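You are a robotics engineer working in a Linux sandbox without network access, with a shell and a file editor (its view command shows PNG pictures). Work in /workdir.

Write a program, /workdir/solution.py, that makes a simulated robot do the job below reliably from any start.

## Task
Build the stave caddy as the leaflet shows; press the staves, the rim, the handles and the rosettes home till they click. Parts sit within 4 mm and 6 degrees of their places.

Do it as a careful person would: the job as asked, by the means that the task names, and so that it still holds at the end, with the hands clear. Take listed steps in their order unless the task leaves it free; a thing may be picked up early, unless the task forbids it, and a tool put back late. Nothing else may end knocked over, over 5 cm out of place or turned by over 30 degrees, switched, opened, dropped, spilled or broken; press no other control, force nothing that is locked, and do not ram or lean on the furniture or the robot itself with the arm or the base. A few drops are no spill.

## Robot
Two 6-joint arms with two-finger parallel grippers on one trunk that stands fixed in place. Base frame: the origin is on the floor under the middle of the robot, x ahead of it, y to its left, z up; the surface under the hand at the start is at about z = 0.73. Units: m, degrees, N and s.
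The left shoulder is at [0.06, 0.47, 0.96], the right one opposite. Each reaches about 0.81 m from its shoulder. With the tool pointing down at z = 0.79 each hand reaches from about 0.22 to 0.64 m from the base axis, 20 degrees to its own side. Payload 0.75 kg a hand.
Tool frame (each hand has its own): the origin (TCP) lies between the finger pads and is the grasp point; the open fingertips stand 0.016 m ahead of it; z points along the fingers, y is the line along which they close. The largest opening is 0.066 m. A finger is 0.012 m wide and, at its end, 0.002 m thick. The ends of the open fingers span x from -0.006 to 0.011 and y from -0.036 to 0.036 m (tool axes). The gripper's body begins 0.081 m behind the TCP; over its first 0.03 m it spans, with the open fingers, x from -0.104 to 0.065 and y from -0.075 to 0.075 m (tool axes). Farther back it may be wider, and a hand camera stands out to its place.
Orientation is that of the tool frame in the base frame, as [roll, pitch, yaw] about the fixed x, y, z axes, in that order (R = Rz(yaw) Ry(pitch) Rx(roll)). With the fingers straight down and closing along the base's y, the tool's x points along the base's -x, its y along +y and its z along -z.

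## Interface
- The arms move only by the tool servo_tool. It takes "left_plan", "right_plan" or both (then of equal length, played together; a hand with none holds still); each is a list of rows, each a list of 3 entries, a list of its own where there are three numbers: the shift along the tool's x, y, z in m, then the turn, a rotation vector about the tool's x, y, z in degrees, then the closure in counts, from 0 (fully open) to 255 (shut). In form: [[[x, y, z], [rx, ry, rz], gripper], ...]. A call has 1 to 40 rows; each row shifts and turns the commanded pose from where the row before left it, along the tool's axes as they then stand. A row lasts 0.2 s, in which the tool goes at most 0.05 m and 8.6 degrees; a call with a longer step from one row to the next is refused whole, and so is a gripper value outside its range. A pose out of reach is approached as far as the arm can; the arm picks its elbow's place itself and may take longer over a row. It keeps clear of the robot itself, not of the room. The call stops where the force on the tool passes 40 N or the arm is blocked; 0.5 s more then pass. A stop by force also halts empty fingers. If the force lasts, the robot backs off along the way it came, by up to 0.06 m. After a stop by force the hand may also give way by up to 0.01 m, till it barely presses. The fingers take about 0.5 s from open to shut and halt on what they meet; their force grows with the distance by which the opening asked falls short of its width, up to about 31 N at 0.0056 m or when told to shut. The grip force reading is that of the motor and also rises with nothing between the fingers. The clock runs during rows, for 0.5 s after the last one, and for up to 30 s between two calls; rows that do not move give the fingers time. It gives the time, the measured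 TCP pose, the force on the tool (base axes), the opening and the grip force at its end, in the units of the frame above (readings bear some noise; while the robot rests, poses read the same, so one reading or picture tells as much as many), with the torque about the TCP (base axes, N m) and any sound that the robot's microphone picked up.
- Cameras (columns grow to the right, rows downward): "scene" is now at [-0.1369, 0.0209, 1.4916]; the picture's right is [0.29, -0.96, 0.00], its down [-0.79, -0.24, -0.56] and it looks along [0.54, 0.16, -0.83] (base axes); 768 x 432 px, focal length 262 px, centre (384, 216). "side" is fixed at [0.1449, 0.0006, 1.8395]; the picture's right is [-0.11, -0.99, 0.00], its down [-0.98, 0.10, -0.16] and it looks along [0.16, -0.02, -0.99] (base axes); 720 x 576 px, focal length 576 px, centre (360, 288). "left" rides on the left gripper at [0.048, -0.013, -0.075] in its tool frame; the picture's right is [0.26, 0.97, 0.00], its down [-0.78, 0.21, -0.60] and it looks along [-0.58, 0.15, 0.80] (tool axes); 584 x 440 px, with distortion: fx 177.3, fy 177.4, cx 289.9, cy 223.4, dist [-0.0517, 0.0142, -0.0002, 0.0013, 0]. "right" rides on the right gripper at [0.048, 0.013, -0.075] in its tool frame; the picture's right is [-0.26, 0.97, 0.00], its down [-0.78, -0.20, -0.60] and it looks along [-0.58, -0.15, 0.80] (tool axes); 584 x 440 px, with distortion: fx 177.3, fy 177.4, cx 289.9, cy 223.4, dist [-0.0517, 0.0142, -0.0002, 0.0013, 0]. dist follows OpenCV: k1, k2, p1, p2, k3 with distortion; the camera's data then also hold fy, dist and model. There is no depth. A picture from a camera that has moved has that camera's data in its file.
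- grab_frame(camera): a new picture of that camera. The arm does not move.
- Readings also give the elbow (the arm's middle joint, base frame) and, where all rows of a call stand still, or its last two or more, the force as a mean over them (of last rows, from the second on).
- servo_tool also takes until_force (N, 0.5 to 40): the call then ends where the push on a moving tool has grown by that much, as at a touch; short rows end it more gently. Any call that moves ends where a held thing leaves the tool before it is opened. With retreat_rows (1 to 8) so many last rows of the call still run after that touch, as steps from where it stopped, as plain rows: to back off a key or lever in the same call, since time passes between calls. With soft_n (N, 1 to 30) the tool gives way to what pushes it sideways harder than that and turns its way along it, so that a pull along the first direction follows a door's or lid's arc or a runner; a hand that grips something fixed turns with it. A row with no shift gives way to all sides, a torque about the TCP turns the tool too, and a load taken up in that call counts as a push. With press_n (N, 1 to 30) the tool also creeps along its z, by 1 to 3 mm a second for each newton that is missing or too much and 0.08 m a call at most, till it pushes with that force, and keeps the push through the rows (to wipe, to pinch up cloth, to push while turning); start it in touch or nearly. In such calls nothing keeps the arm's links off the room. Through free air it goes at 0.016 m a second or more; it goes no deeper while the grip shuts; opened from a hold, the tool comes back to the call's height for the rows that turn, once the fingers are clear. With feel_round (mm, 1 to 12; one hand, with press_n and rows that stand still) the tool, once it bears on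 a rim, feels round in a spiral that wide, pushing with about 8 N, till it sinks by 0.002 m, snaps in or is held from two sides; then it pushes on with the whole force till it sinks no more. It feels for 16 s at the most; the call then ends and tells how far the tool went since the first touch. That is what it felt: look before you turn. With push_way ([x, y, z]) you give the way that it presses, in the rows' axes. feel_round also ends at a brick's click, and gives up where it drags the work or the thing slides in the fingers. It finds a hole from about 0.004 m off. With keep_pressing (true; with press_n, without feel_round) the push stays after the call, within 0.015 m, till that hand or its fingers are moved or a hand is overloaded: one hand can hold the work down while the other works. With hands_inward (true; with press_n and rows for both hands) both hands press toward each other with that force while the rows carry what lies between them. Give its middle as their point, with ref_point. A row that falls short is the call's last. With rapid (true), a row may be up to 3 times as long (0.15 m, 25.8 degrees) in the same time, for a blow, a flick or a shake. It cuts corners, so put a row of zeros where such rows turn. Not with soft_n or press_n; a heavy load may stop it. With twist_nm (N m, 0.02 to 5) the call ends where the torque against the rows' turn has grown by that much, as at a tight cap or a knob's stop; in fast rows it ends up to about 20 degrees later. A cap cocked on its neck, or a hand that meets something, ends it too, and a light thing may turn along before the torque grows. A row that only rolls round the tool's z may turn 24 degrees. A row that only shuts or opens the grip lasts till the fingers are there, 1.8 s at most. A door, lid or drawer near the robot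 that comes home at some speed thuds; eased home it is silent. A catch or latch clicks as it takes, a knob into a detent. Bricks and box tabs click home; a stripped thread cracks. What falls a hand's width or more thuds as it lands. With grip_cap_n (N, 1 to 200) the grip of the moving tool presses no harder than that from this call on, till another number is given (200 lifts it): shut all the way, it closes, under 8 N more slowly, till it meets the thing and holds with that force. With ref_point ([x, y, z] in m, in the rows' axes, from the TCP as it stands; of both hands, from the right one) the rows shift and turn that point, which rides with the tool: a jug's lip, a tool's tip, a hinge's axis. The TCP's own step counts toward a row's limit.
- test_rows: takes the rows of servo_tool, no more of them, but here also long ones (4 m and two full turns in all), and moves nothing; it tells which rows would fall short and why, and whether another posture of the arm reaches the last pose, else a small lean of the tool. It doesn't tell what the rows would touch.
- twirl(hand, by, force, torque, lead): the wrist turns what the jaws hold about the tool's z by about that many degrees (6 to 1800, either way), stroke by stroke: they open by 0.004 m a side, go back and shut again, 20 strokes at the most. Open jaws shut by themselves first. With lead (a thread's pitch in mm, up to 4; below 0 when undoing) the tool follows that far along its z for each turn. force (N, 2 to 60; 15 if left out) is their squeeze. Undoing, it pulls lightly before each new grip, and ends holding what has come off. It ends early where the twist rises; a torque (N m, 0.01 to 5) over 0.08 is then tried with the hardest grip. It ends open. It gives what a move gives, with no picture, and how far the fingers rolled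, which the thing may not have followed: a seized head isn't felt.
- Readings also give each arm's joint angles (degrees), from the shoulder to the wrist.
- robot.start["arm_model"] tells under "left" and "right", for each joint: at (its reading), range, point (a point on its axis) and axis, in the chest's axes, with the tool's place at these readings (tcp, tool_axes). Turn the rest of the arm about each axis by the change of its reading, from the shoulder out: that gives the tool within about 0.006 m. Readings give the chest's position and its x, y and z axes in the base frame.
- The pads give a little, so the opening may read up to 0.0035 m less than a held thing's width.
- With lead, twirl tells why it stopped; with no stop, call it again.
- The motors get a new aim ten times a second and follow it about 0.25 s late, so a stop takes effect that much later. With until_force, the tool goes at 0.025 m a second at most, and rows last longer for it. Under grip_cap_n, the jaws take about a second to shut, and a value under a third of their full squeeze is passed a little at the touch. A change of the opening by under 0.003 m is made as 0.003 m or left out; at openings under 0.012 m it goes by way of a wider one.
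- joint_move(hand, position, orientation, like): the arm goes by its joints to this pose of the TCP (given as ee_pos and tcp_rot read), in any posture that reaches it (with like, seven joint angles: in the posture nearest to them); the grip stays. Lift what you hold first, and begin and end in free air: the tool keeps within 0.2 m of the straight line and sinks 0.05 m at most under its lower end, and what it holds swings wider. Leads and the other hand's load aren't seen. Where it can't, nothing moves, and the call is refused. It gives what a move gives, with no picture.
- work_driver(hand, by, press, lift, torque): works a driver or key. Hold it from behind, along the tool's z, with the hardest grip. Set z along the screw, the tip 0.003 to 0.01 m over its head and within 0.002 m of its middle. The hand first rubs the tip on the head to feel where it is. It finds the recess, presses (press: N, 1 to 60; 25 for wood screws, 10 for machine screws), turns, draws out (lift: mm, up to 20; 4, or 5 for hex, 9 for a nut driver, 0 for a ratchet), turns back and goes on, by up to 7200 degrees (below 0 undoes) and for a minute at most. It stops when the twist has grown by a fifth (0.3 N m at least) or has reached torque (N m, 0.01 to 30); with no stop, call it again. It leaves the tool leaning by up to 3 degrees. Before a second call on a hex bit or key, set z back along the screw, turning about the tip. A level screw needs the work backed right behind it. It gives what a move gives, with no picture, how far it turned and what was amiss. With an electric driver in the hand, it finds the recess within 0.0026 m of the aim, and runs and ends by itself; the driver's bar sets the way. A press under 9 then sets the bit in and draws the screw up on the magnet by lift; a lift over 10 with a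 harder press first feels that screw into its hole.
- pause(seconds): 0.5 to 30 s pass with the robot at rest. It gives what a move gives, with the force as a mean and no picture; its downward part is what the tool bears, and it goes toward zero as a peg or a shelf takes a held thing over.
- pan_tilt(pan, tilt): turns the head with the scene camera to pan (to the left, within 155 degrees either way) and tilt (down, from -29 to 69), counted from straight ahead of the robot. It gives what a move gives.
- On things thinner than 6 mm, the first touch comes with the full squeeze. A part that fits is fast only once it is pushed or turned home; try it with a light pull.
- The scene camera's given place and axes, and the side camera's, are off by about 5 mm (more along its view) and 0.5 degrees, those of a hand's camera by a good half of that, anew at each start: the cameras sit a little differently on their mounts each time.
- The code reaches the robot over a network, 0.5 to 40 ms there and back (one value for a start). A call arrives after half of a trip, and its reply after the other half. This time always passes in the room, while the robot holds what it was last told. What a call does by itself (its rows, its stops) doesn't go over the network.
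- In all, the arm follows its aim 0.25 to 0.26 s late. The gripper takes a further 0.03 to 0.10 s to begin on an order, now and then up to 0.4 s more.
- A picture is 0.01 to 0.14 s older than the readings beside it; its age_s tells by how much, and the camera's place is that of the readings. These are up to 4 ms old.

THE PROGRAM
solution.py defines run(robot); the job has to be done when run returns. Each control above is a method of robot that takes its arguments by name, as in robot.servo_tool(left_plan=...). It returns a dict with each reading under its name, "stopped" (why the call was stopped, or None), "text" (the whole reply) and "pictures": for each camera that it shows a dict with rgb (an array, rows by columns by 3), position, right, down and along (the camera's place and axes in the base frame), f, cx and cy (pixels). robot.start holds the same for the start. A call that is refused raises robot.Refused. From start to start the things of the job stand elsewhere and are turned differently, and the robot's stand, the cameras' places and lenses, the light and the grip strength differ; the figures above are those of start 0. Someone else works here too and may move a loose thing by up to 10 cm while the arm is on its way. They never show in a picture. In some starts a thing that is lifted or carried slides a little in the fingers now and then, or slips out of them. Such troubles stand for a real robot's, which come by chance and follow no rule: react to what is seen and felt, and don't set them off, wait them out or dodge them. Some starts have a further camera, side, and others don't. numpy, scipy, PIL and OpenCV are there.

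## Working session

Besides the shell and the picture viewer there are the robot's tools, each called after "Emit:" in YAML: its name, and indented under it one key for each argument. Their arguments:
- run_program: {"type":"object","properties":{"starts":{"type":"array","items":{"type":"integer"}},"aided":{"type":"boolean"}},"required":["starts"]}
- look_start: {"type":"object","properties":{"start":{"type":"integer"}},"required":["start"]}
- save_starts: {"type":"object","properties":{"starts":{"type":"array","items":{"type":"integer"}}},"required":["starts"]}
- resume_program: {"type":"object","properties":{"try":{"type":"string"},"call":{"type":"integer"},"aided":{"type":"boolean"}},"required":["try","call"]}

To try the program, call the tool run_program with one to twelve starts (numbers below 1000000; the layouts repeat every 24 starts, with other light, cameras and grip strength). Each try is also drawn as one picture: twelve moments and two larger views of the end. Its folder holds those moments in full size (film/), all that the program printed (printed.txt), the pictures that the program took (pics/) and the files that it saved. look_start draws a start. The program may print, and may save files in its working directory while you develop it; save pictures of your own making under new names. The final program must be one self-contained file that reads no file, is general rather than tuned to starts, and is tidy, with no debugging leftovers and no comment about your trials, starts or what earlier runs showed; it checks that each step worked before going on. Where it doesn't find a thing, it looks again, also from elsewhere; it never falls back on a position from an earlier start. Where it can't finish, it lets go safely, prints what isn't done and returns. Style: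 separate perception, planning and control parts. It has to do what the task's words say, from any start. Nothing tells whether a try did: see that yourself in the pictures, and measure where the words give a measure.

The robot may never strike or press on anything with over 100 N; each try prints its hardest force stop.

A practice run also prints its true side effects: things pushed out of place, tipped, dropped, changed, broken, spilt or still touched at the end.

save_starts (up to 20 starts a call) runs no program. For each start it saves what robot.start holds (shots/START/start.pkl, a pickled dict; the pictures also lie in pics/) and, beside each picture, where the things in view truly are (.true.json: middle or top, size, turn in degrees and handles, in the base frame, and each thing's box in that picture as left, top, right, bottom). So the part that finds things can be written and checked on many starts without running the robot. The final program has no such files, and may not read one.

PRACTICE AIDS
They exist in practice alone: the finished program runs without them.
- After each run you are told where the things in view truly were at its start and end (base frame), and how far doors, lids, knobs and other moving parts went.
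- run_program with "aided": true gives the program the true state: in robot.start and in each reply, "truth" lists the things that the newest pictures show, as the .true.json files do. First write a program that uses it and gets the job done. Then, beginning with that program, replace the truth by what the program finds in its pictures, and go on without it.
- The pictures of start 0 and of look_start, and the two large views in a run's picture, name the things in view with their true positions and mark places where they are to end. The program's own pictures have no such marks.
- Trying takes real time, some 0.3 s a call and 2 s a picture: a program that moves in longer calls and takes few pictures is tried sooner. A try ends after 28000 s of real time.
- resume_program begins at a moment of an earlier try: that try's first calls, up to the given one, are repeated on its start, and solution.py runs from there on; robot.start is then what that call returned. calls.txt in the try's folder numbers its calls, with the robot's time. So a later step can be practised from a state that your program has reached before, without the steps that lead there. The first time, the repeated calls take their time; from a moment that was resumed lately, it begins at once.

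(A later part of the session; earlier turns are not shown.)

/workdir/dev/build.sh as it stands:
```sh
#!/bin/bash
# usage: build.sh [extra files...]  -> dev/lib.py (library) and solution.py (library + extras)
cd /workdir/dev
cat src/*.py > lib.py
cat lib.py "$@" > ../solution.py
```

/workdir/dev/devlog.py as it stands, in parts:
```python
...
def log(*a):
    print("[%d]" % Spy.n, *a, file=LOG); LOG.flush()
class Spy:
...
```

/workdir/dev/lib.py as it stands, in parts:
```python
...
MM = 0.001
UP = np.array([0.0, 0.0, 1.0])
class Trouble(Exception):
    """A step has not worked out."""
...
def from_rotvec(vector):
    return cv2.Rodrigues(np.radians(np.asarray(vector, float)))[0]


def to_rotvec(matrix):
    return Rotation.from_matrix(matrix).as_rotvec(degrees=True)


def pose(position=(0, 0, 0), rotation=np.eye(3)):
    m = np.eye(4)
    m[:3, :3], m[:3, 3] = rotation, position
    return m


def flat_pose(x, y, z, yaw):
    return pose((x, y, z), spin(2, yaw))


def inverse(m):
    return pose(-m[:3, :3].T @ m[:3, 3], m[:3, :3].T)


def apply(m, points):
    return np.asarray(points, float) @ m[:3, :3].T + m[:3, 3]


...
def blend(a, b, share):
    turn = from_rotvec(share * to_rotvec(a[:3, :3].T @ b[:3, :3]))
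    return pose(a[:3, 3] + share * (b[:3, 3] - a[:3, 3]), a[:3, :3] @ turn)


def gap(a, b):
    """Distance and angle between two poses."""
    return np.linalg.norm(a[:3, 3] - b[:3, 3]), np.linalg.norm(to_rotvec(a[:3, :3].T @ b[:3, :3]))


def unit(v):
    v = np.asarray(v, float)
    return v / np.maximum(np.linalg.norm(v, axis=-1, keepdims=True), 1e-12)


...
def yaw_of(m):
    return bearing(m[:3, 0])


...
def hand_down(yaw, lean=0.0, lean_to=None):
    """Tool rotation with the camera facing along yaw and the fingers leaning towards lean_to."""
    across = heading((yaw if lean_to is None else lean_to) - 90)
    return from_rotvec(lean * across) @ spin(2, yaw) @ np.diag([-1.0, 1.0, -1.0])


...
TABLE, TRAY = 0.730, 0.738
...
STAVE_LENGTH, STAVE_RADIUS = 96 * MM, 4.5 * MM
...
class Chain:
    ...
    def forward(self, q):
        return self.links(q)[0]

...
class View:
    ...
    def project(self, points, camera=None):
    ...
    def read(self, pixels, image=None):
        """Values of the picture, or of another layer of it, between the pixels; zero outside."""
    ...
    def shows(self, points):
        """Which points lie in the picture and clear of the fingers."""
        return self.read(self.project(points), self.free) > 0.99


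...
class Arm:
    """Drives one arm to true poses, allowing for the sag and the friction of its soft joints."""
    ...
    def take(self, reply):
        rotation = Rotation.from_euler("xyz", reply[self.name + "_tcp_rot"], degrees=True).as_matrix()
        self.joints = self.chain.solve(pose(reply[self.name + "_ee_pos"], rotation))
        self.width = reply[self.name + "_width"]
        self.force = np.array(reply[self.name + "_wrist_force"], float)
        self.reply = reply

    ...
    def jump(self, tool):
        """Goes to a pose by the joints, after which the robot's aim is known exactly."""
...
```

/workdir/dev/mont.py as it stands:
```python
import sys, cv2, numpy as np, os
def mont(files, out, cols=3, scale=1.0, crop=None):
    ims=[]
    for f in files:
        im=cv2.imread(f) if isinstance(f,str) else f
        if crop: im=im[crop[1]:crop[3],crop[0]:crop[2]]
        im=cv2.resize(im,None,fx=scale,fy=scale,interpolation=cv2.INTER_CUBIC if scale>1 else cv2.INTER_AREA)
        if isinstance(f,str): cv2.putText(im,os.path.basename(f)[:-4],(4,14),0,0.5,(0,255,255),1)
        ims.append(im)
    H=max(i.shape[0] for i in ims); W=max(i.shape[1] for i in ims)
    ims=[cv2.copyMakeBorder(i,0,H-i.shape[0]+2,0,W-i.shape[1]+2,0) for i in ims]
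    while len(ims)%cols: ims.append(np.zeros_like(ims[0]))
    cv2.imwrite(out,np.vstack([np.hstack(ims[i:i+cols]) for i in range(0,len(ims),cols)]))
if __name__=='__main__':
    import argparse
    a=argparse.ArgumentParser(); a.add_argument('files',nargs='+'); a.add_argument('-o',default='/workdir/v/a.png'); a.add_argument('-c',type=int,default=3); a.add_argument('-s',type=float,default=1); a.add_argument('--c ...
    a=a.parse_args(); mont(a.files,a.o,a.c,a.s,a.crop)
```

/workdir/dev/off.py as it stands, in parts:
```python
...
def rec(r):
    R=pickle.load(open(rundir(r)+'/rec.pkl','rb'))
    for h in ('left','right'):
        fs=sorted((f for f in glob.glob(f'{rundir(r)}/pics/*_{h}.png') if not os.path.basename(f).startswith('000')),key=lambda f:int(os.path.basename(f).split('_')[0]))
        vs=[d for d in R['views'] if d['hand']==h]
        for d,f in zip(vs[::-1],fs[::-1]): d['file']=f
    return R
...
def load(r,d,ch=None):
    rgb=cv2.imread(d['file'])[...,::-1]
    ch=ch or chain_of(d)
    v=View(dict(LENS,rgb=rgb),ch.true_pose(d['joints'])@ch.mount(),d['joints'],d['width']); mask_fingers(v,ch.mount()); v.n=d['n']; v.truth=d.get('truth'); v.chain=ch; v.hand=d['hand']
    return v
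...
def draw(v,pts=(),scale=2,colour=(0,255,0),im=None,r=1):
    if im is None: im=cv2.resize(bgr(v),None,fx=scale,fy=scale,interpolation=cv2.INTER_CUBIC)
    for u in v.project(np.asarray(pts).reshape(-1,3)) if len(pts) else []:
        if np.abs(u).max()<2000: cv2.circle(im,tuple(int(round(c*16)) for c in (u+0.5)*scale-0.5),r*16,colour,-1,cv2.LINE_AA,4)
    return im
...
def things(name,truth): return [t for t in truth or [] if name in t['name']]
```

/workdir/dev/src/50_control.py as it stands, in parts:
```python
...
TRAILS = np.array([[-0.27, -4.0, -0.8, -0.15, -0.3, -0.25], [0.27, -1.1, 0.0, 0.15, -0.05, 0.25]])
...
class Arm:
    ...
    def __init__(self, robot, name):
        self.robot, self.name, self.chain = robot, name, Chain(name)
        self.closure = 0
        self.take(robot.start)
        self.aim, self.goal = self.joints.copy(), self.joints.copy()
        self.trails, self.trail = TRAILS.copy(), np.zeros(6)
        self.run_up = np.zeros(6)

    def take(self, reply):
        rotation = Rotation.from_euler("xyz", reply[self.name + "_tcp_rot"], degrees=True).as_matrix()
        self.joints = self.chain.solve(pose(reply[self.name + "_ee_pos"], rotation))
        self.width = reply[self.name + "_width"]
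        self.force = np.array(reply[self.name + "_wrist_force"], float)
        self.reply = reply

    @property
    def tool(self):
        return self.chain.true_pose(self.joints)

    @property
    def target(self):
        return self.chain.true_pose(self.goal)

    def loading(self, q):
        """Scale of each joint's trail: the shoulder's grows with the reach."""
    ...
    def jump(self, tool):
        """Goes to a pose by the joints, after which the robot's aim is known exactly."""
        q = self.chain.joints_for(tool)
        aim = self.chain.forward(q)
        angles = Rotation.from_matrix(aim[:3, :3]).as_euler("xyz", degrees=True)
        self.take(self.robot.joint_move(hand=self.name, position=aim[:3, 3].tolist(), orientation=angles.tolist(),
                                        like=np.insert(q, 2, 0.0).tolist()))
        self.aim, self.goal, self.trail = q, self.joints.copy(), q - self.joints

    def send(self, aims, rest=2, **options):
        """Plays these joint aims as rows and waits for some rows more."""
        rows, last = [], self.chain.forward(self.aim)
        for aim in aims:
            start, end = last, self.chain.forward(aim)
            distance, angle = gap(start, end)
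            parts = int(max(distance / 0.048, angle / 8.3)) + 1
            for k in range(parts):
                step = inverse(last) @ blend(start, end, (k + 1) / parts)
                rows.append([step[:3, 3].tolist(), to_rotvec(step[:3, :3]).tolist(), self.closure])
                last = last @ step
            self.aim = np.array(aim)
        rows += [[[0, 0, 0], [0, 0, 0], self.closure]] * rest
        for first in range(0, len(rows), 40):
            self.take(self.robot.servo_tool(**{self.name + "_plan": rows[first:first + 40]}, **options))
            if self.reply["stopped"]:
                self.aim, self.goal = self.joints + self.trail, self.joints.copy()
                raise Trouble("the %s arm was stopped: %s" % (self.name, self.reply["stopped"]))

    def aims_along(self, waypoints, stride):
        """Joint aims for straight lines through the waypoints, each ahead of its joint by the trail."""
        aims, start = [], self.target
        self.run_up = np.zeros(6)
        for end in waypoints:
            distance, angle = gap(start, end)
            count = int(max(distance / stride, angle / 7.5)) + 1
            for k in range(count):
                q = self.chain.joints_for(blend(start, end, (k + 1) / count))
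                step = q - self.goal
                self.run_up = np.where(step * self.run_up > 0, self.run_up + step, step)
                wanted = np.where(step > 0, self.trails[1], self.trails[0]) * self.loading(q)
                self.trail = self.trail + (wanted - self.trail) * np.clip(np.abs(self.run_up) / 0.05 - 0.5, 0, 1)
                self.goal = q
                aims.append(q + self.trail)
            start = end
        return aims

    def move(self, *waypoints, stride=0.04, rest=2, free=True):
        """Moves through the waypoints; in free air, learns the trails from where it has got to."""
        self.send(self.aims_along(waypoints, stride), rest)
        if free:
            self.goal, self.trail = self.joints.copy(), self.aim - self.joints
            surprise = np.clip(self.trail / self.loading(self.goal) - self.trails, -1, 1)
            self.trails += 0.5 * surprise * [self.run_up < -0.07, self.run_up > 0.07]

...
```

Emit:
run_program:
  starts: [0]
  aided: true

```text
start 0: the program ran to its end; ended at 268 s after 145 calls; force stops 0; side effects: none; picture: runs/009_start0/film.png
truly, at the start (base frame, m): drilled caddy base middle [0.343, 0.019, 0.739], turned -5.0 degrees; lining pad middle [0.28, -0.36, 0.745], turned -90.0 degrees; plaited band middle [0.466, 0.233, 0.747], turned -86.0 degrees; plaited band middle [0.296, 0.382, 0.747], turned -86.0 degrees; plaited band middle [0.456, 0.393, 0.747], turned -86.0 degrees; plaited band middle [0.307, 0.223, 0.747], turned -86.0 degrees; wooden stave middle [0.475, -0.175, 0.786], turned -90.0 degrees; wooden stave middle [0.475, -0.225, 0.786], turned -90.0 degrees; wooden stave middle [0.475, -0.275, 0.786], turned -90.0 degrees; wooden stave middle [0.475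, -0.325, 0.786], turned -90.0 degrees; wooden stave middle [0.475, -0.375, 0.786], turned -90.0 degrees; wooden stave middle [0.52, -0.175, 0.786], turned -90.0 degrees; wooden stave middle [0.52, -0.225, 0.786], turned -90.0 degrees; wooden stave middle [0.52, -0.275, 0.786], turned -90.0 degrees; wooden stave middle [0.52, -0.325, 0.786], turned -90.0 degrees; wooden stave middle [0.52, -0.375, 0.786], turned -90.0 degrees
truly, at the end (base frame, m): drilled caddy base middle [0.343, 0.019, 0.739], turned -5.0 degrees; lining pad middle [0.28, -0.36, 0.745], turned -90.0 degrees; plaited band middle [0.466, 0.233, 0.747], turned -86.0 degrees; plaited band middle [0.296, 0.382, 0.747], turned -86.0 degrees; plaited band middle [0.456, 0.393, 0.747], turned -86.0 degrees; plaited band middle [0.307, 0.223, 0.747], turned -86.0 degrees; wooden stave middle [0.475, -0.175, 0.786], turned -90.0 degrees; wooden stave middle [0.475, -0.225, 0.786], turned -90.0 degrees; wooden stave middle [0.475, -0.275, 0.786], turned -90.0 degrees; wooden stave middle [0.475, -0.325, 0.786], turned -90.0 degrees; wooden stave middle [0.475, -0.375, 0.786], turned -90.0 degrees; wooden stave middle [0.52, -0.175, 0.786], turned -90.0 degrees; wooden stave middle [0.52, -0.225, 0.786], turned -90.0 degrees; wooden stave middle [0.52, -0.275, 0.786], turned -90.0 degrees; wooden stave middle [0.52, -0.325, 0.786], turned -90.0 degrees; wooden stave middle [0.52, -0.375, 0.786], turned -90.0 degrees
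[17] tiny
 [[ 7.36  7.22  7.06  6.85  6.77  6.77  6.64  6.52  6.52  6.44  6.44  6.36  6.38  6.3 ]
 [-0.16 -0.18 -0.21 -0.17 -0.12 -0.12 -0.36 -0.39 -0.39 -0.33 -0.33 -0.27 -0.27 -0.21]
 [ 7.54  7.56  7.5   7.54  7.56  7.56  7.79  7.92  7.92  7.93  7.93  7.95  8.05  8.07]]
[47] small
 [[ 6.3   6.3   6.24  6.24  6.26  6.28  6.2   6.2   6.19  6.19  6.06  6.11  6.11  6.03  6.09  6.09  6.09  6.04  5.96  5.94  5.86  5.86  5.8   5.94  6.18  6.18  6.18  6.16  6.14  6.06]
 [-0.21 -0.21 -0.16 -0.16  0.06  0.06  0.12  0.12  0.26  0.26  0.24  0.32  0.46  0.52  0.6   0.6   0.6   0.74  0.79  0.93  0.99  0.99  1.55  1.57  2.48  2.62  2.62  3.26  3.4   3.46]
 [ 8.07  8.07  8.18  8.18  8.08  8.17  8.19  8.19  8.29  8.29  8.32  8.31  8.41  8.43  8.42  8.42  8.42  8.33  8.34  8.35  8.37  8.37  8.58  8.55  8.4   8.5   8.5   8.61  8.61  8.63]]
[61] AB1
 [[ 5.52  5.36  3.83  5.01  2.82  3.56  5.18  5.62  3.51  4.01  5.79  7.    5.34  5.69]
 [ 4.55  6.47  7.19  6.4   6.36  5.46  4.92  5.14  5.04  4.89  4.5   4.25  5.17  5.  ]
 [ 9.46  9.29  7.88  9.67  8.3   8.95  9.53  9.74  8.35  8.86 10.32 10.98  9.5   9.93]]
[75] AB5
 [[ 4.01  4.12  3.35  1.95  1.74  2.51  1.72  0.08 -0.34 -0.24 -0.63 -1.37 -1.96 -2.73]
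 [ 3.47  3.33  3.74  3.54  3.01  4.22  3.87  2.93  3.8   3.47  3.78  3.15  4.08  3.46]
 [ 8.35  8.73  7.88  6.64  6.27  6.42  6.18  4.58  4.37  4.24  3.71  3.46  2.87  2.52]]
[89] ABrest
 [[-1.31 -1.12 -1.05 -1.28 -0.05  0.33  1.14  0.67 -0.67 -1.36  0.44  1.04  0.4  -0.19]
 [ 4.82  5.06  5.92  5.29  5.77  4.65  5.08  6.11  5.64  5.43  5.2   5.72  6.23  6.21]
 [ 3.45  3.51  3.9   4.36  5.02  5.86  5.89  4.87  3.72  4.07  5.12  5.61  4.41  4.03]]
[103] ABnorest
 [[-0.76  0.19 -1.88 -0.98 -2.96 -0.99 -0.28 -2.5  -1.71 -2.29 -3.21 -1.41  0.09 -1.83]
 [ 6.19  6.9   5.88  5.01  4.96  4.53  4.69  5.89  5.88  4.97  4.38  5.19  6.57  6.3 ]
 [ 3.74  4.66  3.06  3.79  1.65  2.97  4.05  1.86  3.84  2.43  2.42  4.69  5.3   3.66]]
[131] ABsplit
 [[-0.64 -0.15 -0.44  0.74 -1.61 -1.04 -1.62 -1.87 -0.21  0.77 -0.34  0.82  3.09 -0.15]
 [ 5.81  6.74  5.97  5.64  6.6   5.07  5.8   5.53  6.28  6.06  5.53  5.06  5.66  6.74]
 [ 5.04  5.35  5.41  6.18  4.23  5.64  4.54  4.89  6.08  6.69  6.21  6.78  8.95  5.35]]
[145] ABuntil
 [[ 2.29  0.52  1.24  0.19 -0.89 -1.15 -0.69 -1.3   0.46  0.06 -0.9   1.24 -0.59 -1.55]
 [ 2.98  3.68  3.36  3.93  3.06  3.74  3.09  2.35  3.54  2.41  3.48  2.66  1.81  3.19]
 [ 7.79  5.92  6.28  5.28  4.28  4.33  4.54  4.16  5.52  5.1   4.59  5.67  4.62  3.7 ]]
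```

```bash
cd /workdir/dev; cat > e4.py <<'E'

def run(robot):
    robot = Spy(robot)
    a = Arm(robot, "left"); a.jump(pose([0.3, 0.4, 1.0], hand_down(-20)))
    a = Arm(robot, "right"); T = pose([0.33, -0.05, 0.9], hand_down(55, 12)); a.jump(T)
    def rows(R, **kw):
        a.take(robot.servo_tool(right_plan=[[list(map(float, r)), [0, 0, 0], 0] for r in R], **kw)); return (inverse(T) @ a.tool)[:3, 3] * 1000
    Z = [0, 0, 0]
    d = np.array([0.0072, 0.0144, 0.0072])
    def show(n, X): X = np.array(X); log(n, "std", X.std(0), "y", X[:, 1])
    for n in (2, 6, 12, 36):
        out = []
        for i in range(12): rows([-d, Z]); out.append(rows([d / n] * n + [Z, Z]))
        show("rows %d" % n, out)
    out = []
    for i in range(12): rows([-d, Z]); rows([d * 5 / 6, Z]); out.append(rows([d / 72] * 12 + [Z, Z]))
    show("fast then slow", out)
    for s in (0.0005, 0.001, 0.002):
        rows([-d, Z]); rows([d / 2, Z]); X = np.array([rows([np.array([0, s, 0]), Z, Z]) for i in range(14)]); rows([d / 2 - [0, 14 * s, 0]])
        log("steps", s, np.diff(X[:, 1]))
    for r in (0.04, 0.004):
        y0 = a.joints[5]
        for k in range(3): a.take(robot.servo_tool(right_plan=[[Z, [0, 0, r], 0]] * 40))
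        log("turn", r * 120, a.joints[5] - y0)
    print(open("log.txt").read())
E
./build.sh devlog.py e4.py
```

```text
(no output)
```

Emit:
run_program:
  starts: [0]
  aided: true

```text
start 0: the program ran to its end; ended at 397 s after 191 calls; force stops 0; side effects: none; picture: runs/010_start0/film.png
truly, at the start (base frame, m): drilled caddy base middle [0.343, 0.019, 0.739], turned -5.0 degrees; lining pad middle [0.28, -0.36, 0.745], turned -90.0 degrees; plaited band middle [0.466, 0.233, 0.747], turned -86.0 degrees; plaited band middle [0.296, 0.382, 0.747], turned -86.0 degrees; plaited band middle [0.456, 0.393, 0.747], turned -86.0 degrees; plaited band middle [0.307, 0.223, 0.747], turned -86.0 degrees; wooden stave middle [0.475, -0.175, 0.786], turned -90.0 degrees; wooden stave middle [0.475, -0.225, 0.786], turned -90.0 degrees; wooden stave middle [0.475, -0.275, 0.786], turned -90.0 degrees; wooden stave middle [0.475, -0.325, 0.786], turned -90.0 degrees; wooden stave middle [0.475, -0.375, 0.786], turned -90.0 degrees; wooden stave middle [0.52, -0.175, 0.786], turned -90.0 degrees; wooden stave middle [0.52, -0.225, 0.786], turned -90.0 degrees; wooden stave middle [0.52, -0.275, 0.786], turned -90.0 degrees; wooden stave middle [0.52, -0.325, 0.786], turned -90.0 degrees; wooden stave middle [0.52, -0.375, 0.786], turned -90.0 degrees
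truly, at the end (base frame, m): drilled caddy base middle [0.343, 0.019, 0.739], turned -5.0 degrees; lining pad middle [0.28, -0.36, 0.745], turned -90.0 degrees; plaited band middle [0.466, 0.233, 0.747], turned -86.0 degrees; plaited band middle [0.296, 0.382, 0.747], turned -86.0 degrees; plaited band middle [0.456, 0.393, 0.747], turned -86.0 degrees; plaited band middle [0.307, 0.223, 0.747], turned -86.0 degrees; wooden stave middle [0.475, -0.175, 0.786], turned -90.0 degrees; wooden stave middle [0.475, -0.225, 0.786], turned -90.0 degrees; wooden stave middle [0.475, -0.275, 0.786], turned -90.0 degrees; wooden stave middle [0.475, -0.325, 0.786], turned -90.0 degrees; wooden stave middle [0.475, -0.375, 0.786], turned -90.0 degrees; wooden stave middle [0.52, -0.175, 0.786], turned -90.0 degrees; wooden stave middle [0.52, -0.225, 0.786], turned -90.0 degrees; wooden stave middle [0.52, -0.275, 0.786], turned -90.0 degrees; wooden stave middle [0.52, -0.325, 0.786], turned -90.0 degrees; wooden stave middle [0.52, -0.375, 0.786], turned -90.0 degrees
[26] rows 2 std [0.56 0.46 0.82] y [-2.   -1.29 -2.03 -2.47 -1.66 -1.01 -2.14 -1.47 -2.2  -1.26 -1.28 -1.25]
[50] rows 6 std [0.45 0.32 0.35] y [-1.91 -2.11 -3.1  -2.09 -2.03 -2.26 -2.21 -2.39 -1.93 -2.55 -2.08 -2.46]
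[74] rows 12 std [0.45 0.38 0.26] y [-2.13 -2.29 -2.93 -3.11 -2.3  -2.23 -2.96 -2.36 -3.11 -2.04 -2.53 -2.35]
[98] rows 36 std [0.59 0.32 0.4 ] y [-2.71 -2.11 -2.16 -2.5  -2.22 -2.32 -2.23 -3.19 -2.61 -2.5  -3.   -2.47]
[134] fast then slow std [0.29 0.41 0.21] y [-2.38 -2.26 -2.61 -1.75 -2.6  -2.79 -2.13 -3.38 -2.25 -2.93 -2.2  -2.58]
[151] steps 0.0005 [0.08 0.57 0.16 0.48 0.08 1.55 0.08 1.   0.77 0.7  0.61 0.08 0.85]
[168] steps 0.001 [0.58 1.99 0.61 1.42 1.29 0.72 1.55 0.08 1.56 0.63 1.12 1.5  0.5 ]
[185] steps 0.002 [2.21 2.08 2.44 2.47 0.54 2.85 1.36 1.28 2.91 2.18 2.36 1.41 2.58]
[188] turn 4.8 4.078517337091693
[191] turn 0.48 -0.01826554355122223
```

```bash
cd /workdir/dev; python3 - <<'E'
s=open('src/50_control.py').read()
a=s.index('    def send('); b=s.index('    def aims_along')
s=s[:a]+'''    def rows_to(self, aim, eased):
        """Rows that take the robot's command to these joint aims; eased rows slow down towards the end."""
        start, end = self.command, self.chain.forward(aim)
        distance, angle = gap(start, end)
        count = int(max(distance / 0.047, angle / 8.2)) + 1
        shares = list(np.arange(1, count + 1) / count)
        while eased and (1 - ([0] + shares)[-2]) * (distance + angle * 2 * MM) > 1.5 * MM:
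            shares.insert(-1, (1 + ([0] + shares)[-2]) / 2)
        rows = []
        for share in shares:
            step = inverse(self.command) @ blend(start, end, share)
            shift, turn = np.round(step[:3, 3], 4), np.round(to_rotvec(step[:3, :3]), 2)
            rows.append([shift.tolist(), turn.tolist(), self.closure])
            self.command = self.command @ pose(shift, from_rotvec(turn))
        self.aim = np.array(aim)
        return rows

    def send(self, aims, rest=1, **options):
        """Plays these joint aims as rows and waits for some rows more."""
        rows = [row for k, aim in enumerate(aims) for row in self.rows_to(aim, k == len(aims) - 1)]
        rows += [[[0, 0, 0], [0, 0, 0], self.closure]] * rest
        for first in range(0, len(rows), 40):
            self.take(self.robot.servo_tool(**{self.name + "_plan": rows[first:first + 40]}, **options))
            if self.reply["stopped"]:
                self.assume(self.joints + self.trail)
                raise Trouble("the %s arm was stopped: %s" % (self.name, self.reply["stopped"]))

'''+s[b:]
s=s.replace('''        self.aim, self.goal = self.joints.copy(), self.joints.copy()
        self.trails, self.trail = TRAILS.copy(), np.zeros(6)
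        self.run_up = np.zeros(6)
''','''        self.assume(self.joints)
        self.trails, self.run_up = TRAILS.copy(), np.zeros(6)
''')
s=s.replace('''    @property
    def tool(self):''','''    def assume(self, aim):
        """Takes it that the robot's command stands at these joint aims."""
        self.aim, self.command = np.array(aim), self.chain.forward(aim)
        self.goal, self.trail = self.joints.copy(), aim - self.joints

    @property
    def tool(self):''')
s=s.replace('''        self.aim, self.goal, self.trail = q, self.joints.copy(), q - self.joints
''','''        self.assume(q)
''')
s=s.replace("stride=0.04, rest=2, free=True","stride=0.04, rest=1, free=True").replace("self.trails += 0.5 * surprise","self.trails += 0.35 * surprise")
open('src/50_control.py','w').write(s)
E
cat > src/40_edges.py <<'E'


# ======================================================================================
# Perception: outlines
# ======================================================================================

def edge_strength(view, points, tangents):
    """How clearly an edge runs through each point along its tangent (-1 to 1), and whether it shows."""
    if "edges" not in view.cache:
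        fine = cv2.resize(np.log(view.rgb + 25), None, fx=2, fy=2, interpolation=cv2.INTER_CUBIC)
        fine = cv2.GaussianBlur(fine, (0, 0), 0.9)
        gx, gy = cv2.Sobel(fine, cv2.CV_32F, 1, 0) / 4, cv2.Sobel(fine, cv2.CV_32F, 0, 1) / 4
        view.cache["edges"] = np.dstack([(gx * gx).mean(2), (gx * gy).mean(2), (gy * gy).mean(2)])
    pixels = view.project(points)
    tx, ty = np.moveaxis(unit(view.project(points + tangents * MM) - pixels), -1, 0)
    xx, xy, yy = np.moveaxis(view.read(2 * pixels + 0.5, view.cache["edges"]), -1, 0)
    along = np.sqrt(np.maximum(xx * tx * tx + 2 * xy * tx * ty + yy * ty * ty, 0))
    across = np.sqrt(np.maximum(xx + yy - along * along, 0))
    shown = view.read(pixels, view.free) > 0.99
    return shown * (across - along) / (across + 0.06), shown


def cord_edges(view, centres, tangents, radius, flat=None):
    """Edge strengths on both sides of a round cord, or of one drawn out by the vector flat."""
    side = unit(np.cross(tangents, centres - view.eye))
    offset = radius * side
    if flat is not None:
        offset = offset + np.sign((side * flat).sum(-1, keepdims=True)) * flat
    return edge_strength(view, np.stack([centres + offset, centres - offset]), tangents)


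def rod_score(views, feet, tops, count=8):
    """How clearly the views show both sides of staves that run from these feet to these tops."""
    shares = np.linspace(0, 1, count)[:, None]
    centres = feet[..., None, :] + shares * (tops - feet)[..., None, :]
    total, weight = 0.0, 0.0
    for view in views:
        strength, shown = cord_edges(view, centres, unit(tops - feet)[..., None, :], STAVE_RADIUS)
        sides = strength.sum(-1)
        total = total + 0.5 * sides.mean(0) + 0.5 * sides.min(0)
        weight = weight + shown.sum(-1).mean(0)
    return total / np.maximum(weight, 0.7 * count)


def standing_score(views, places, low, high):
    """rod_score for upright staves, between two heights."""
    flat = np.asarray(places)[..., :3] * [1, 1, 0]
    return rod_score(views, flat + low * UP, flat + high * UP)


def climb(score, start, steps, rounds=5):
    """Searches ever finer grids about the best parameters so far; returns them and their score."""
    best, steps = np.array(start, float), np.array(steps, float)
    reach = range(-2, 3) if len(best) <= 3 else range(-1, 2)
    grid = np.array(list(itertools.product(reach, repeat=len(best))))
    for _ in range(rounds):
        trials = best + grid * steps
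        scores = score(trials)
        best, steps = trials[scores.argmax()], steps * (0.5 if len(best) <= 3 else 0.7)
    return best, scores.max()


def laid_out(trials, points, shift=True):
    """A model's points (or, without shift, its directions) for each trial of x, y and yaw."""
    turned = (points[:, 0] + 1j * points[:, 1]) * np.exp(1j * np.radians(trials[:, 2:3]))
    if shift:
        turned = turned + trials[:, :1] + 1j * trials[:, 1:2]
    return np.stack([turned.real, turned.imag, np.broadcast_to(points[:, 2], turned.shape)], -1)


def trial_of(place):
    return np.array([place[0, 3], place[1, 3], yaw_of(place)])


class Chart:
    """A grid on a level plane, for looking at the table from straight above."""

    def __init__(self, middle, half, z, cell):
        self.cell = cell
        steps = np.arange(-round(half / cell), round(half / cell) + 1) * cell
        self.points = np.stack(np.broadcast_arrays(middle[0] + steps[None, :], middle[1] + steps[:, None], z), -1)

    def of(self, view, layer=None):
        return view.read(view.project(self.points), layer)

    def stencil(self, paint, half, yaw):
        """A small chart of a model, turned by yaw; paint gives its value at a model's x and y."""
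        steps = np.arange(-round(half / self.cell), round(half / self.cell) + 1) * self.cell
        local = (steps[None, :] + 1j * steps[:, None]) * np.exp(-1j * np.radians(yaw))
        return paint(local.real, local.imag).astype(np.float32)

    def matches(self, layer, paint, half, yaws, count, apart):
        """The best places (x, y, yaw, score) of a stencil on a layer, no two closer than apart."""
        layer = layer.astype(np.float32)
        maps = np.array([cv2.filter2D(layer, -1, self.stencil(paint, half, yaw), borderType=cv2.BORDER_CONSTANT)
                         for yaw in yaws])
        best, which, found = maps.max(0), maps.argmax(0), []
        for _ in range(count):
            cell = np.unravel_index(best.argmax(), best.shape)
            found.append((*self.points[cell][:2], yaws[which[cell]], best[cell]))
            best[np.linalg.norm(self.points - self.points[cell], axis=2) < apart] = -np.inf
        return found


def box_distance(x, y, half_x, half_y, radius=0.0):
    """Distance beyond the outline of a rectangle with rounded corners; negative inside."""
    dx, dy = np.abs(x) - half_x + radius, np.abs(y) - half_y + radius
    return np.hypot(np.maximum(dx, 0), np.maximum(dy, 0)) + np.minimum(np.maximum(dx, dy), 0) - radius
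E
cat > src/42_staves.py <<'E'


# ======================================================================================
# Perception: the parts
# ======================================================================================

RACK_PLACES = np.array([(x, y, 0) for x in (-22.5, 22.5) for y in (100, 50, 0, -50, -100)]) * MM
RACKED = (TRAY + 0.024, TRAY + STAVE_LENGTH - 0.003)


def find_rack(views, middle):
    """The pose of the stave rack, by its two rows of staves, and how clearly each stave shows."""
    chart = Chart(middle, 0.24, 0.0, 1.6 * MM)
    layer = np.concatenate([standing_score(views, rows, *RACKED) for rows in np.array_split(chart.points, 6)])
    layer = cv2.dilate(layer.astype(np.float32), np.ones((3, 3)))

    def paint(x, y):
        return (np.hypot(x[..., None] - RACK_PLACES[:, 0], y[..., None] - RACK_PLACES[:, 1]) < 1.6 * MM).any(-1)

    def score(trials):
        return standing_score(views, laid_out(trials, RACK_PLACES), *RACKED).mean(1)

    guesses = chart.matches(layer, paint, 0.11, np.arange(-45, 45.1, 1.5), 4, 0.006)
    best = max((climb(score, guess[:3], (MM, MM, 0.6), 4) for guess in guesses), key=lambda fit: fit[1])[0]
    rack = flat_pose(*best[:2], TRAY, best[2])
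    return rack, standing_score(views, apply(rack, RACK_PLACES), *RACKED)
E
./build.sh; cat > t2.py <<'E'
from off import *
ims=[]
for s in (0,1,9,17,23,4):
    run=f'008_start{s}'; R=rec(run); D=[d for d in R['views'] if d['hand']=='right'][-6:]; V=[load(run,d) for d in D]
    T=np.array([t['centre'] for t in things('stave',R['calls'][0][3]['truth'] or D[0]['truth'])])
    for sub in (V[:1],V[3:5]):
        t=time.time(); rack,sc=find_rack(sub,(0.52,-0.3)); print(s,(rack[:2,3]-T.mean(0)[:2])*1000,round(yaw_of(rack),1),sc,round(time.time()-t,1))
    P=apply(rack,RACK_PLACES); ims.append(draw(V[3],np.r_[P+[0,0,0.096],P+[0,0,0.02]],1)[:300])
mont(ims,'/workdir/v/a.png',3)
E
python3 t2.py
```

```text
0 [2.82 5.4 ] 0.3 [0.   0.25 0.59 0.56 0.33 0.   0.65 0.66 0.65 0.55] 1.0
0 [3.43 6.15] 0.4 [0.5  0.62 0.54 0.45 0.45 0.51 0.57 0.61 0.51 0.42] 1.3
1 [48.3  75.43] -29.1 [-0.09  0.03  0.57  0.41  0.01  0.2   0.31  0.32  0.    0.  ] 0.9
1 [10.08 -2.  ] 0.2 [0.38 0.38 0.16 0.13 0.34 0.41 0.45 0.4  0.28 0.19] 1.2
9 [ 1.95 -0.1 ] 0.8 [0.49 0.51 0.44 0.   0.   0.53 0.62 0.55 0.   0.  ] 0.9
9 [5.55 0.4 ] 0.5 [0.43 0.35 0.21 0.33 0.55 0.53 0.49 0.45 0.44 0.35] 1.4
17 [ 0.42 -1.72] -1.4 [ 0.14 -0.22  0.19  0.35  0.42  0.36  0.24  0.37  0.36  0.29] 0.9
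17 [ 0.82 -1.72] -1.1 [0.32 0.22 0.12 0.33 0.48 0.41 0.37 0.24 0.29 0.32] 1.3
23 [-5.83 -2.48] 7.5 [0.35 0.54 0.5  0.   0.02 0.54 0.52 0.71 0.   0.  ] 0.9
23 [-3.35 -3.1 ] 7.6 [0.43 0.58 0.42 0.51 0.53 0.55 0.54 0.42 0.43 0.39] 1.3
4 [-2.7  1.5] -0.8 [0.   0.48 0.48 0.52 0.3  0.57 0.62 0.67 0.46 0.37] 0.9
4 [0. 2.] 0.9 [0.49 0.56 0.37 0.34 0.51 0.56 0.55 0.45 0.42 0.34] 1.3
```

View /workdir/v/a.png

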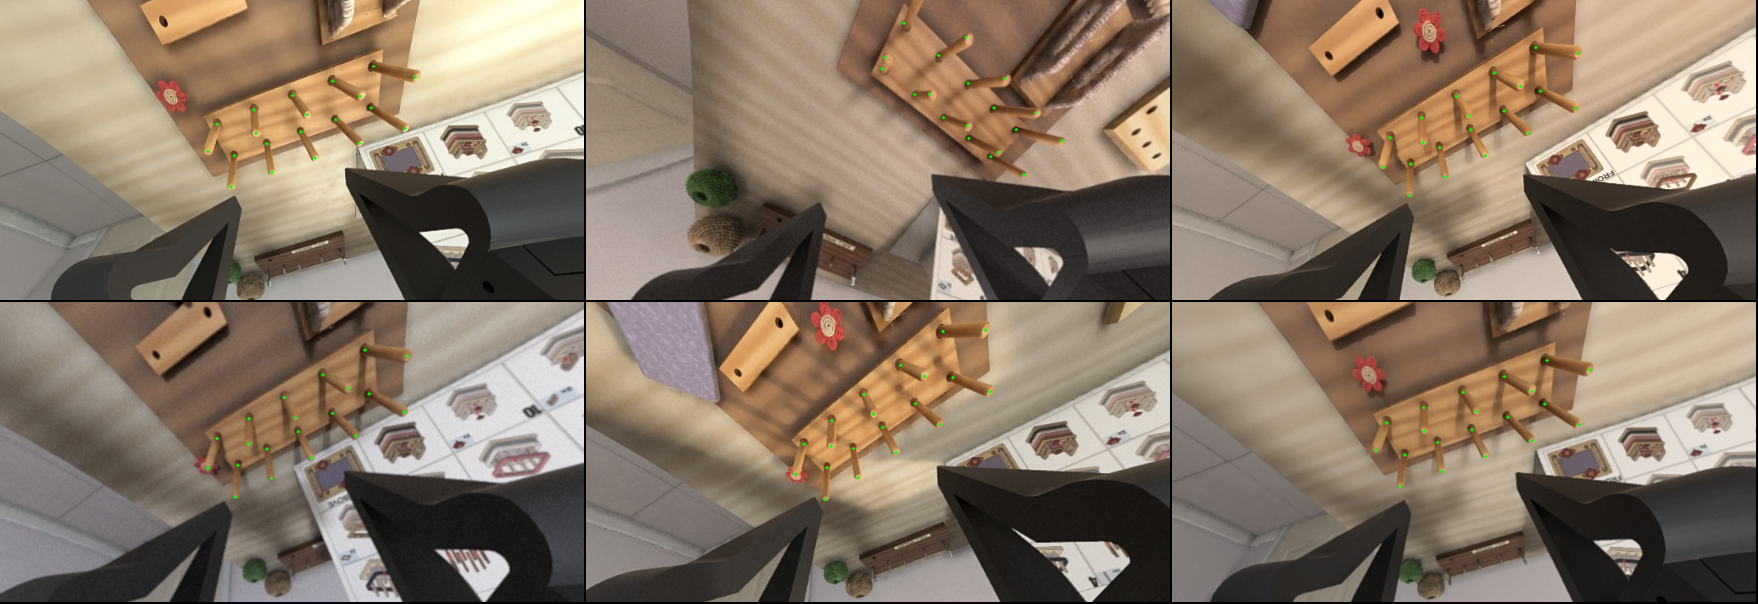

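```bash
cd /workdir/dev; cat build.sh; wc -l src/*.py; cat src/00_head.py src/05_kit.py src/10_robot.py
```

```text
#!/bin/bash
# usage: build.sh [extra files...]  -> dev/lib.py (library) and solution.py (library + extras)
cd /workdir/dev
cat src/*.py > lib.py
cat lib.py "$@" > ../solution.py
  109 src/00_head.py
   18 src/05_kit.py
   80 src/10_robot.py
  160 src/20_view.py
  104 src/30_holes.py
   40 src/35_calib.py
  108 src/40_edges.py
   26 src/42_staves.py
  135 src/50_control.py
   18 src/60_plan.py
   70 src/70_job.py
  868 total
"""Builds the stave caddy: pad, ten staves, four bands, rim, two handles and two rosettes.

Sections: geometry, kit and robot data, perception, control, planning, the job.
Lengths are in metres, angles in degrees, poses are 4 x 4 matrices in the base frame.
"""
import itertools

import cv2
import numpy as np
from scipy import ndimage
from scipy.optimize import least_squares
from scipy.spatial.transform import Rotation

MM = 0.001
UP = np.array([0.0, 0.0, 1.0])


class Trouble(Exception):
    """A step has not worked out."""


# ======================================================================================
# Geometry
# ======================================================================================

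def spin(axis, angle):
    """Rotation matrix about the x (0), y (1) or z (2) axis."""
    c, s = np.cos(np.radians(angle)), np.sin(np.radians(angle))
    i, j = (axis + 1) % 3, (axis + 2) % 3
    m = np.eye(3)
    m[i, i], m[i, j], m[j, i], m[j, j] = c, -s, s, c
    return m


def from_rotvec(vector):
    return cv2.Rodrigues(np.radians(np.asarray(vector, float)))[0]


def to_rotvec(matrix):
    return Rotation.from_matrix(matrix).as_rotvec(degrees=True)


def pose(position=(0, 0, 0), rotation=np.eye(3)):
    m = np.eye(4)
    m[:3, :3], m[:3, 3] = rotation, position
    return m


def flat_pose(x, y, z, yaw):
    return pose((x, y, z), spin(2, yaw))


def inverse(m):
    return pose(-m[:3, :3].T @ m[:3, 3], m[:3, :3].T)


def apply(m, points):
    return np.asarray(points, float) @ m[:3, :3].T + m[:3, 3]


def shifted(m, shift):
    return pose(m[:3, 3] + shift, m[:3, :3])


def nudged(m, change):
    """The pose shifted (mm) along and turned about its own axes."""
    return m @ pose(np.asarray(change[:3]) * MM, from_rotvec(change[3:]))


def blend(a, b, share):
    turn = from_rotvec(share * to_rotvec(a[:3, :3].T @ b[:3, :3]))
    return pose(a[:3, 3] + share * (b[:3, 3] - a[:3, 3]), a[:3, :3] @ turn)


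def gap(a, b):
    """Distance and angle between two poses."""
    return np.linalg.norm(a[:3, 3] - b[:3, 3]), np.linalg.norm(to_rotvec(a[:3, :3].T @ b[:3, :3]))


def unit(v):
    v = np.asarray(v, float)
    return v / np.maximum(np.linalg.norm(v, axis=-1, keepdims=True), 1e-12)


def bearing(v):
    return np.degrees(np.arctan2(v[1], v[0]))


def heading(angle):
    return spin(2, angle)[:, 0]


def yaw_of(m):
    return bearing(m[:3, 0])


def tilt_of(m):
    return np.degrees(np.arccos(np.clip(m[2, 2], -1, 1)))


def wrap(angle, period=360.0):
    return (angle + period / 2) % period - period / 2


def hand_down(yaw, lean=0.0, lean_to=None):
    """Tool rotation with the camera facing along yaw and the fingers leaning towards lean_to."""
    across = heading((yaw if lean_to is None else lean_to) - 90)
    return from_rotvec(lean * across) @ spin(2, yaw) @ np.diag([-1.0, 1.0, -1.0])


# ======================================================================================
# The kit, as the leaflet shows it
# ======================================================================================

def rectangle(x, y, z=0.0):
    return np.array([(x, y, z), (-x, y, z), (-x, -y, z), (x, -y, z)], float) * MM


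TABLE, TRAY = 0.730, 0.738
BASE_TOP = 0.748
STAVE_HOLES = np.vstack([rectangle(36, 38), rectangle(54, 18), rectangle(0, 38)[::2]])
HANDLE_HOLES = rectangle(54, 34)
ROSETTE_HOLES = rectangle(18, 38)[1::2]
RIM_HOLES = np.vstack([STAVE_HOLES, HANDLE_HOLES, ROSETTE_HOLES])
RIM_THICKNESS = 12 * MM
STAVE_LENGTH, STAVE_RADIUS = 96 * MM, 4.5 * MM
BAND_ORDER = ("black", "cream", "pink", "brown")

# ======================================================================================
# Kinematics
# ======================================================================================

UPPER_ARM, FOREARM, HAND = np.array([0.06, 0.0, 0.3]), 0.3, 0.1995
FLANGE = np.array([[0.0, 0.0, 1.0], [0.0, 1.0, 0.0], [-1.0, 0.0, 0.0]])
JOINT_LOW = np.array([-150.0, -60.0, 30.0, -80.0, 8.0, -168.0])
JOINT_HIGH = np.array([150.0, 67.0, 160.0, 80.0, 120.0, 168.0])


class Chain:
    """One arm's links, with the offsets of its joints and the mount of its camera."""

    def __init__(self, name):
        self.side = 1.0 if name == "right" else -1.0
        self.shoulder = np.array([0.06, -0.47 * self.side, 0.96])
        place = np.array([0.0483, 0.0128 * self.side, -0.0742])
        along = unit([-0.5768, -0.1528 * self.side, 0.8025])
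        right = unit(np.cross(UP, along)) * -1.0
        self.nominal_mount = pose(place, np.column_stack([right, np.cross(along, right), along]))
        self.offsets = np.zeros(6)
        self.mount_error = np.zeros(6)

    def mount(self, error=None):
        """The camera's pose in the tool frame."""
        error = self.mount_error if error is None else error
        nominal = self.nominal_mount
        return pose(nominal[:3, 3] + error[:3] * MM, nominal[:3, :3] @ from_rotvec(error[3:]))

    def links(self, q):
        """Tool pose, and a point and the direction of each joint's axis."""
        s = self.side
        waist = spin(2, s * q[0])
        elbow = self.shoulder + waist @ spin(1, q[1]) @ UPPER_ARM
        fore = waist @ spin(1, q[1] + q[2] - 90)
        wrist = elbow + FOREARM * fore[:, 0]
        rolled = fore @ spin(0, s * q[3])
        hand = rolled @ spin(1, q[4]) @ spin(0, s * q[5])
        points = np.array([self.shoulder, self.shoulder, elbow, elbow, wrist, wrist])
        axes = np.array([s * UP, waist[:, 1], waist[:, 1], s * fore[:, 0], rolled[:, 1], s * hand[:, 0]])
        return pose(wrist + HAND * hand[:, 0], hand @ FLANGE), points, axes

    def forward(self, q):
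        return self.links(q)[0]

    def levers(self, q, point):
        """Speed of a point that rides with the tool, per radian of each joint (6 x 3)."""
        _, points, axes = self.links(q)
        return np.cross(axes, point - points)

    def solve(self, tool):
        """Joint angles for a tool pose, elbow up; beyond its reach the arm is stretched."""
        s = self.side
        w = tool[:3, 3] - HAND * tool[:3, 2] - self.shoulder
        upper = np.linalg.norm(UPPER_ARM)
        crank = np.degrees(np.arctan2(UPPER_ARM[0], UPPER_ARM[2]))
        span = np.clip(np.linalg.norm(w), 0.05, upper + FOREARM - 1e-5)
        lift = np.degrees(np.arccos((upper ** 2 + span ** 2 - FOREARM ** 2) / (2 * upper * span)))
        bend = np.degrees(np.arccos((span ** 2 - upper ** 2 - FOREARM ** 2) / (2 * upper * FOREARM)))
        q1 = np.degrees(np.arctan2(np.hypot(w[0], w[1]), w[2])) - lift - crank
        q2 = bend + crank
        m = (spin(2, bearing(w)) @ spin(1, q1 + q2 - 90)).T @ tool[:3, :3] @ FLANGE.T
        wrist = np.degrees([s * np.arctan2(m[1, 0], -m[2, 0]), np.arccos(np.clip(m[0, 0], -1, 1)),
                            s * np.arctan2(m[0, 1], m[0, 2])])
        return np.array([s * bearing(w), q1, q2, *wrist])

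    def true_pose(self, q):
        """Where the tool truly is when the motors read q."""
        return self.forward(q + self.offsets)

    def joints_for(self, tool):
        """What the motors read when the tool truly is at this pose."""
        return self.solve(tool) - self.offsets

    def margin(self, tool):
        """Degrees between a pose and the nearest end of a joint's useful range."""
        q = self.joints_for(tool)
        return min((q - JOINT_LOW).min(), (JOINT_HIGH - q).min())
```

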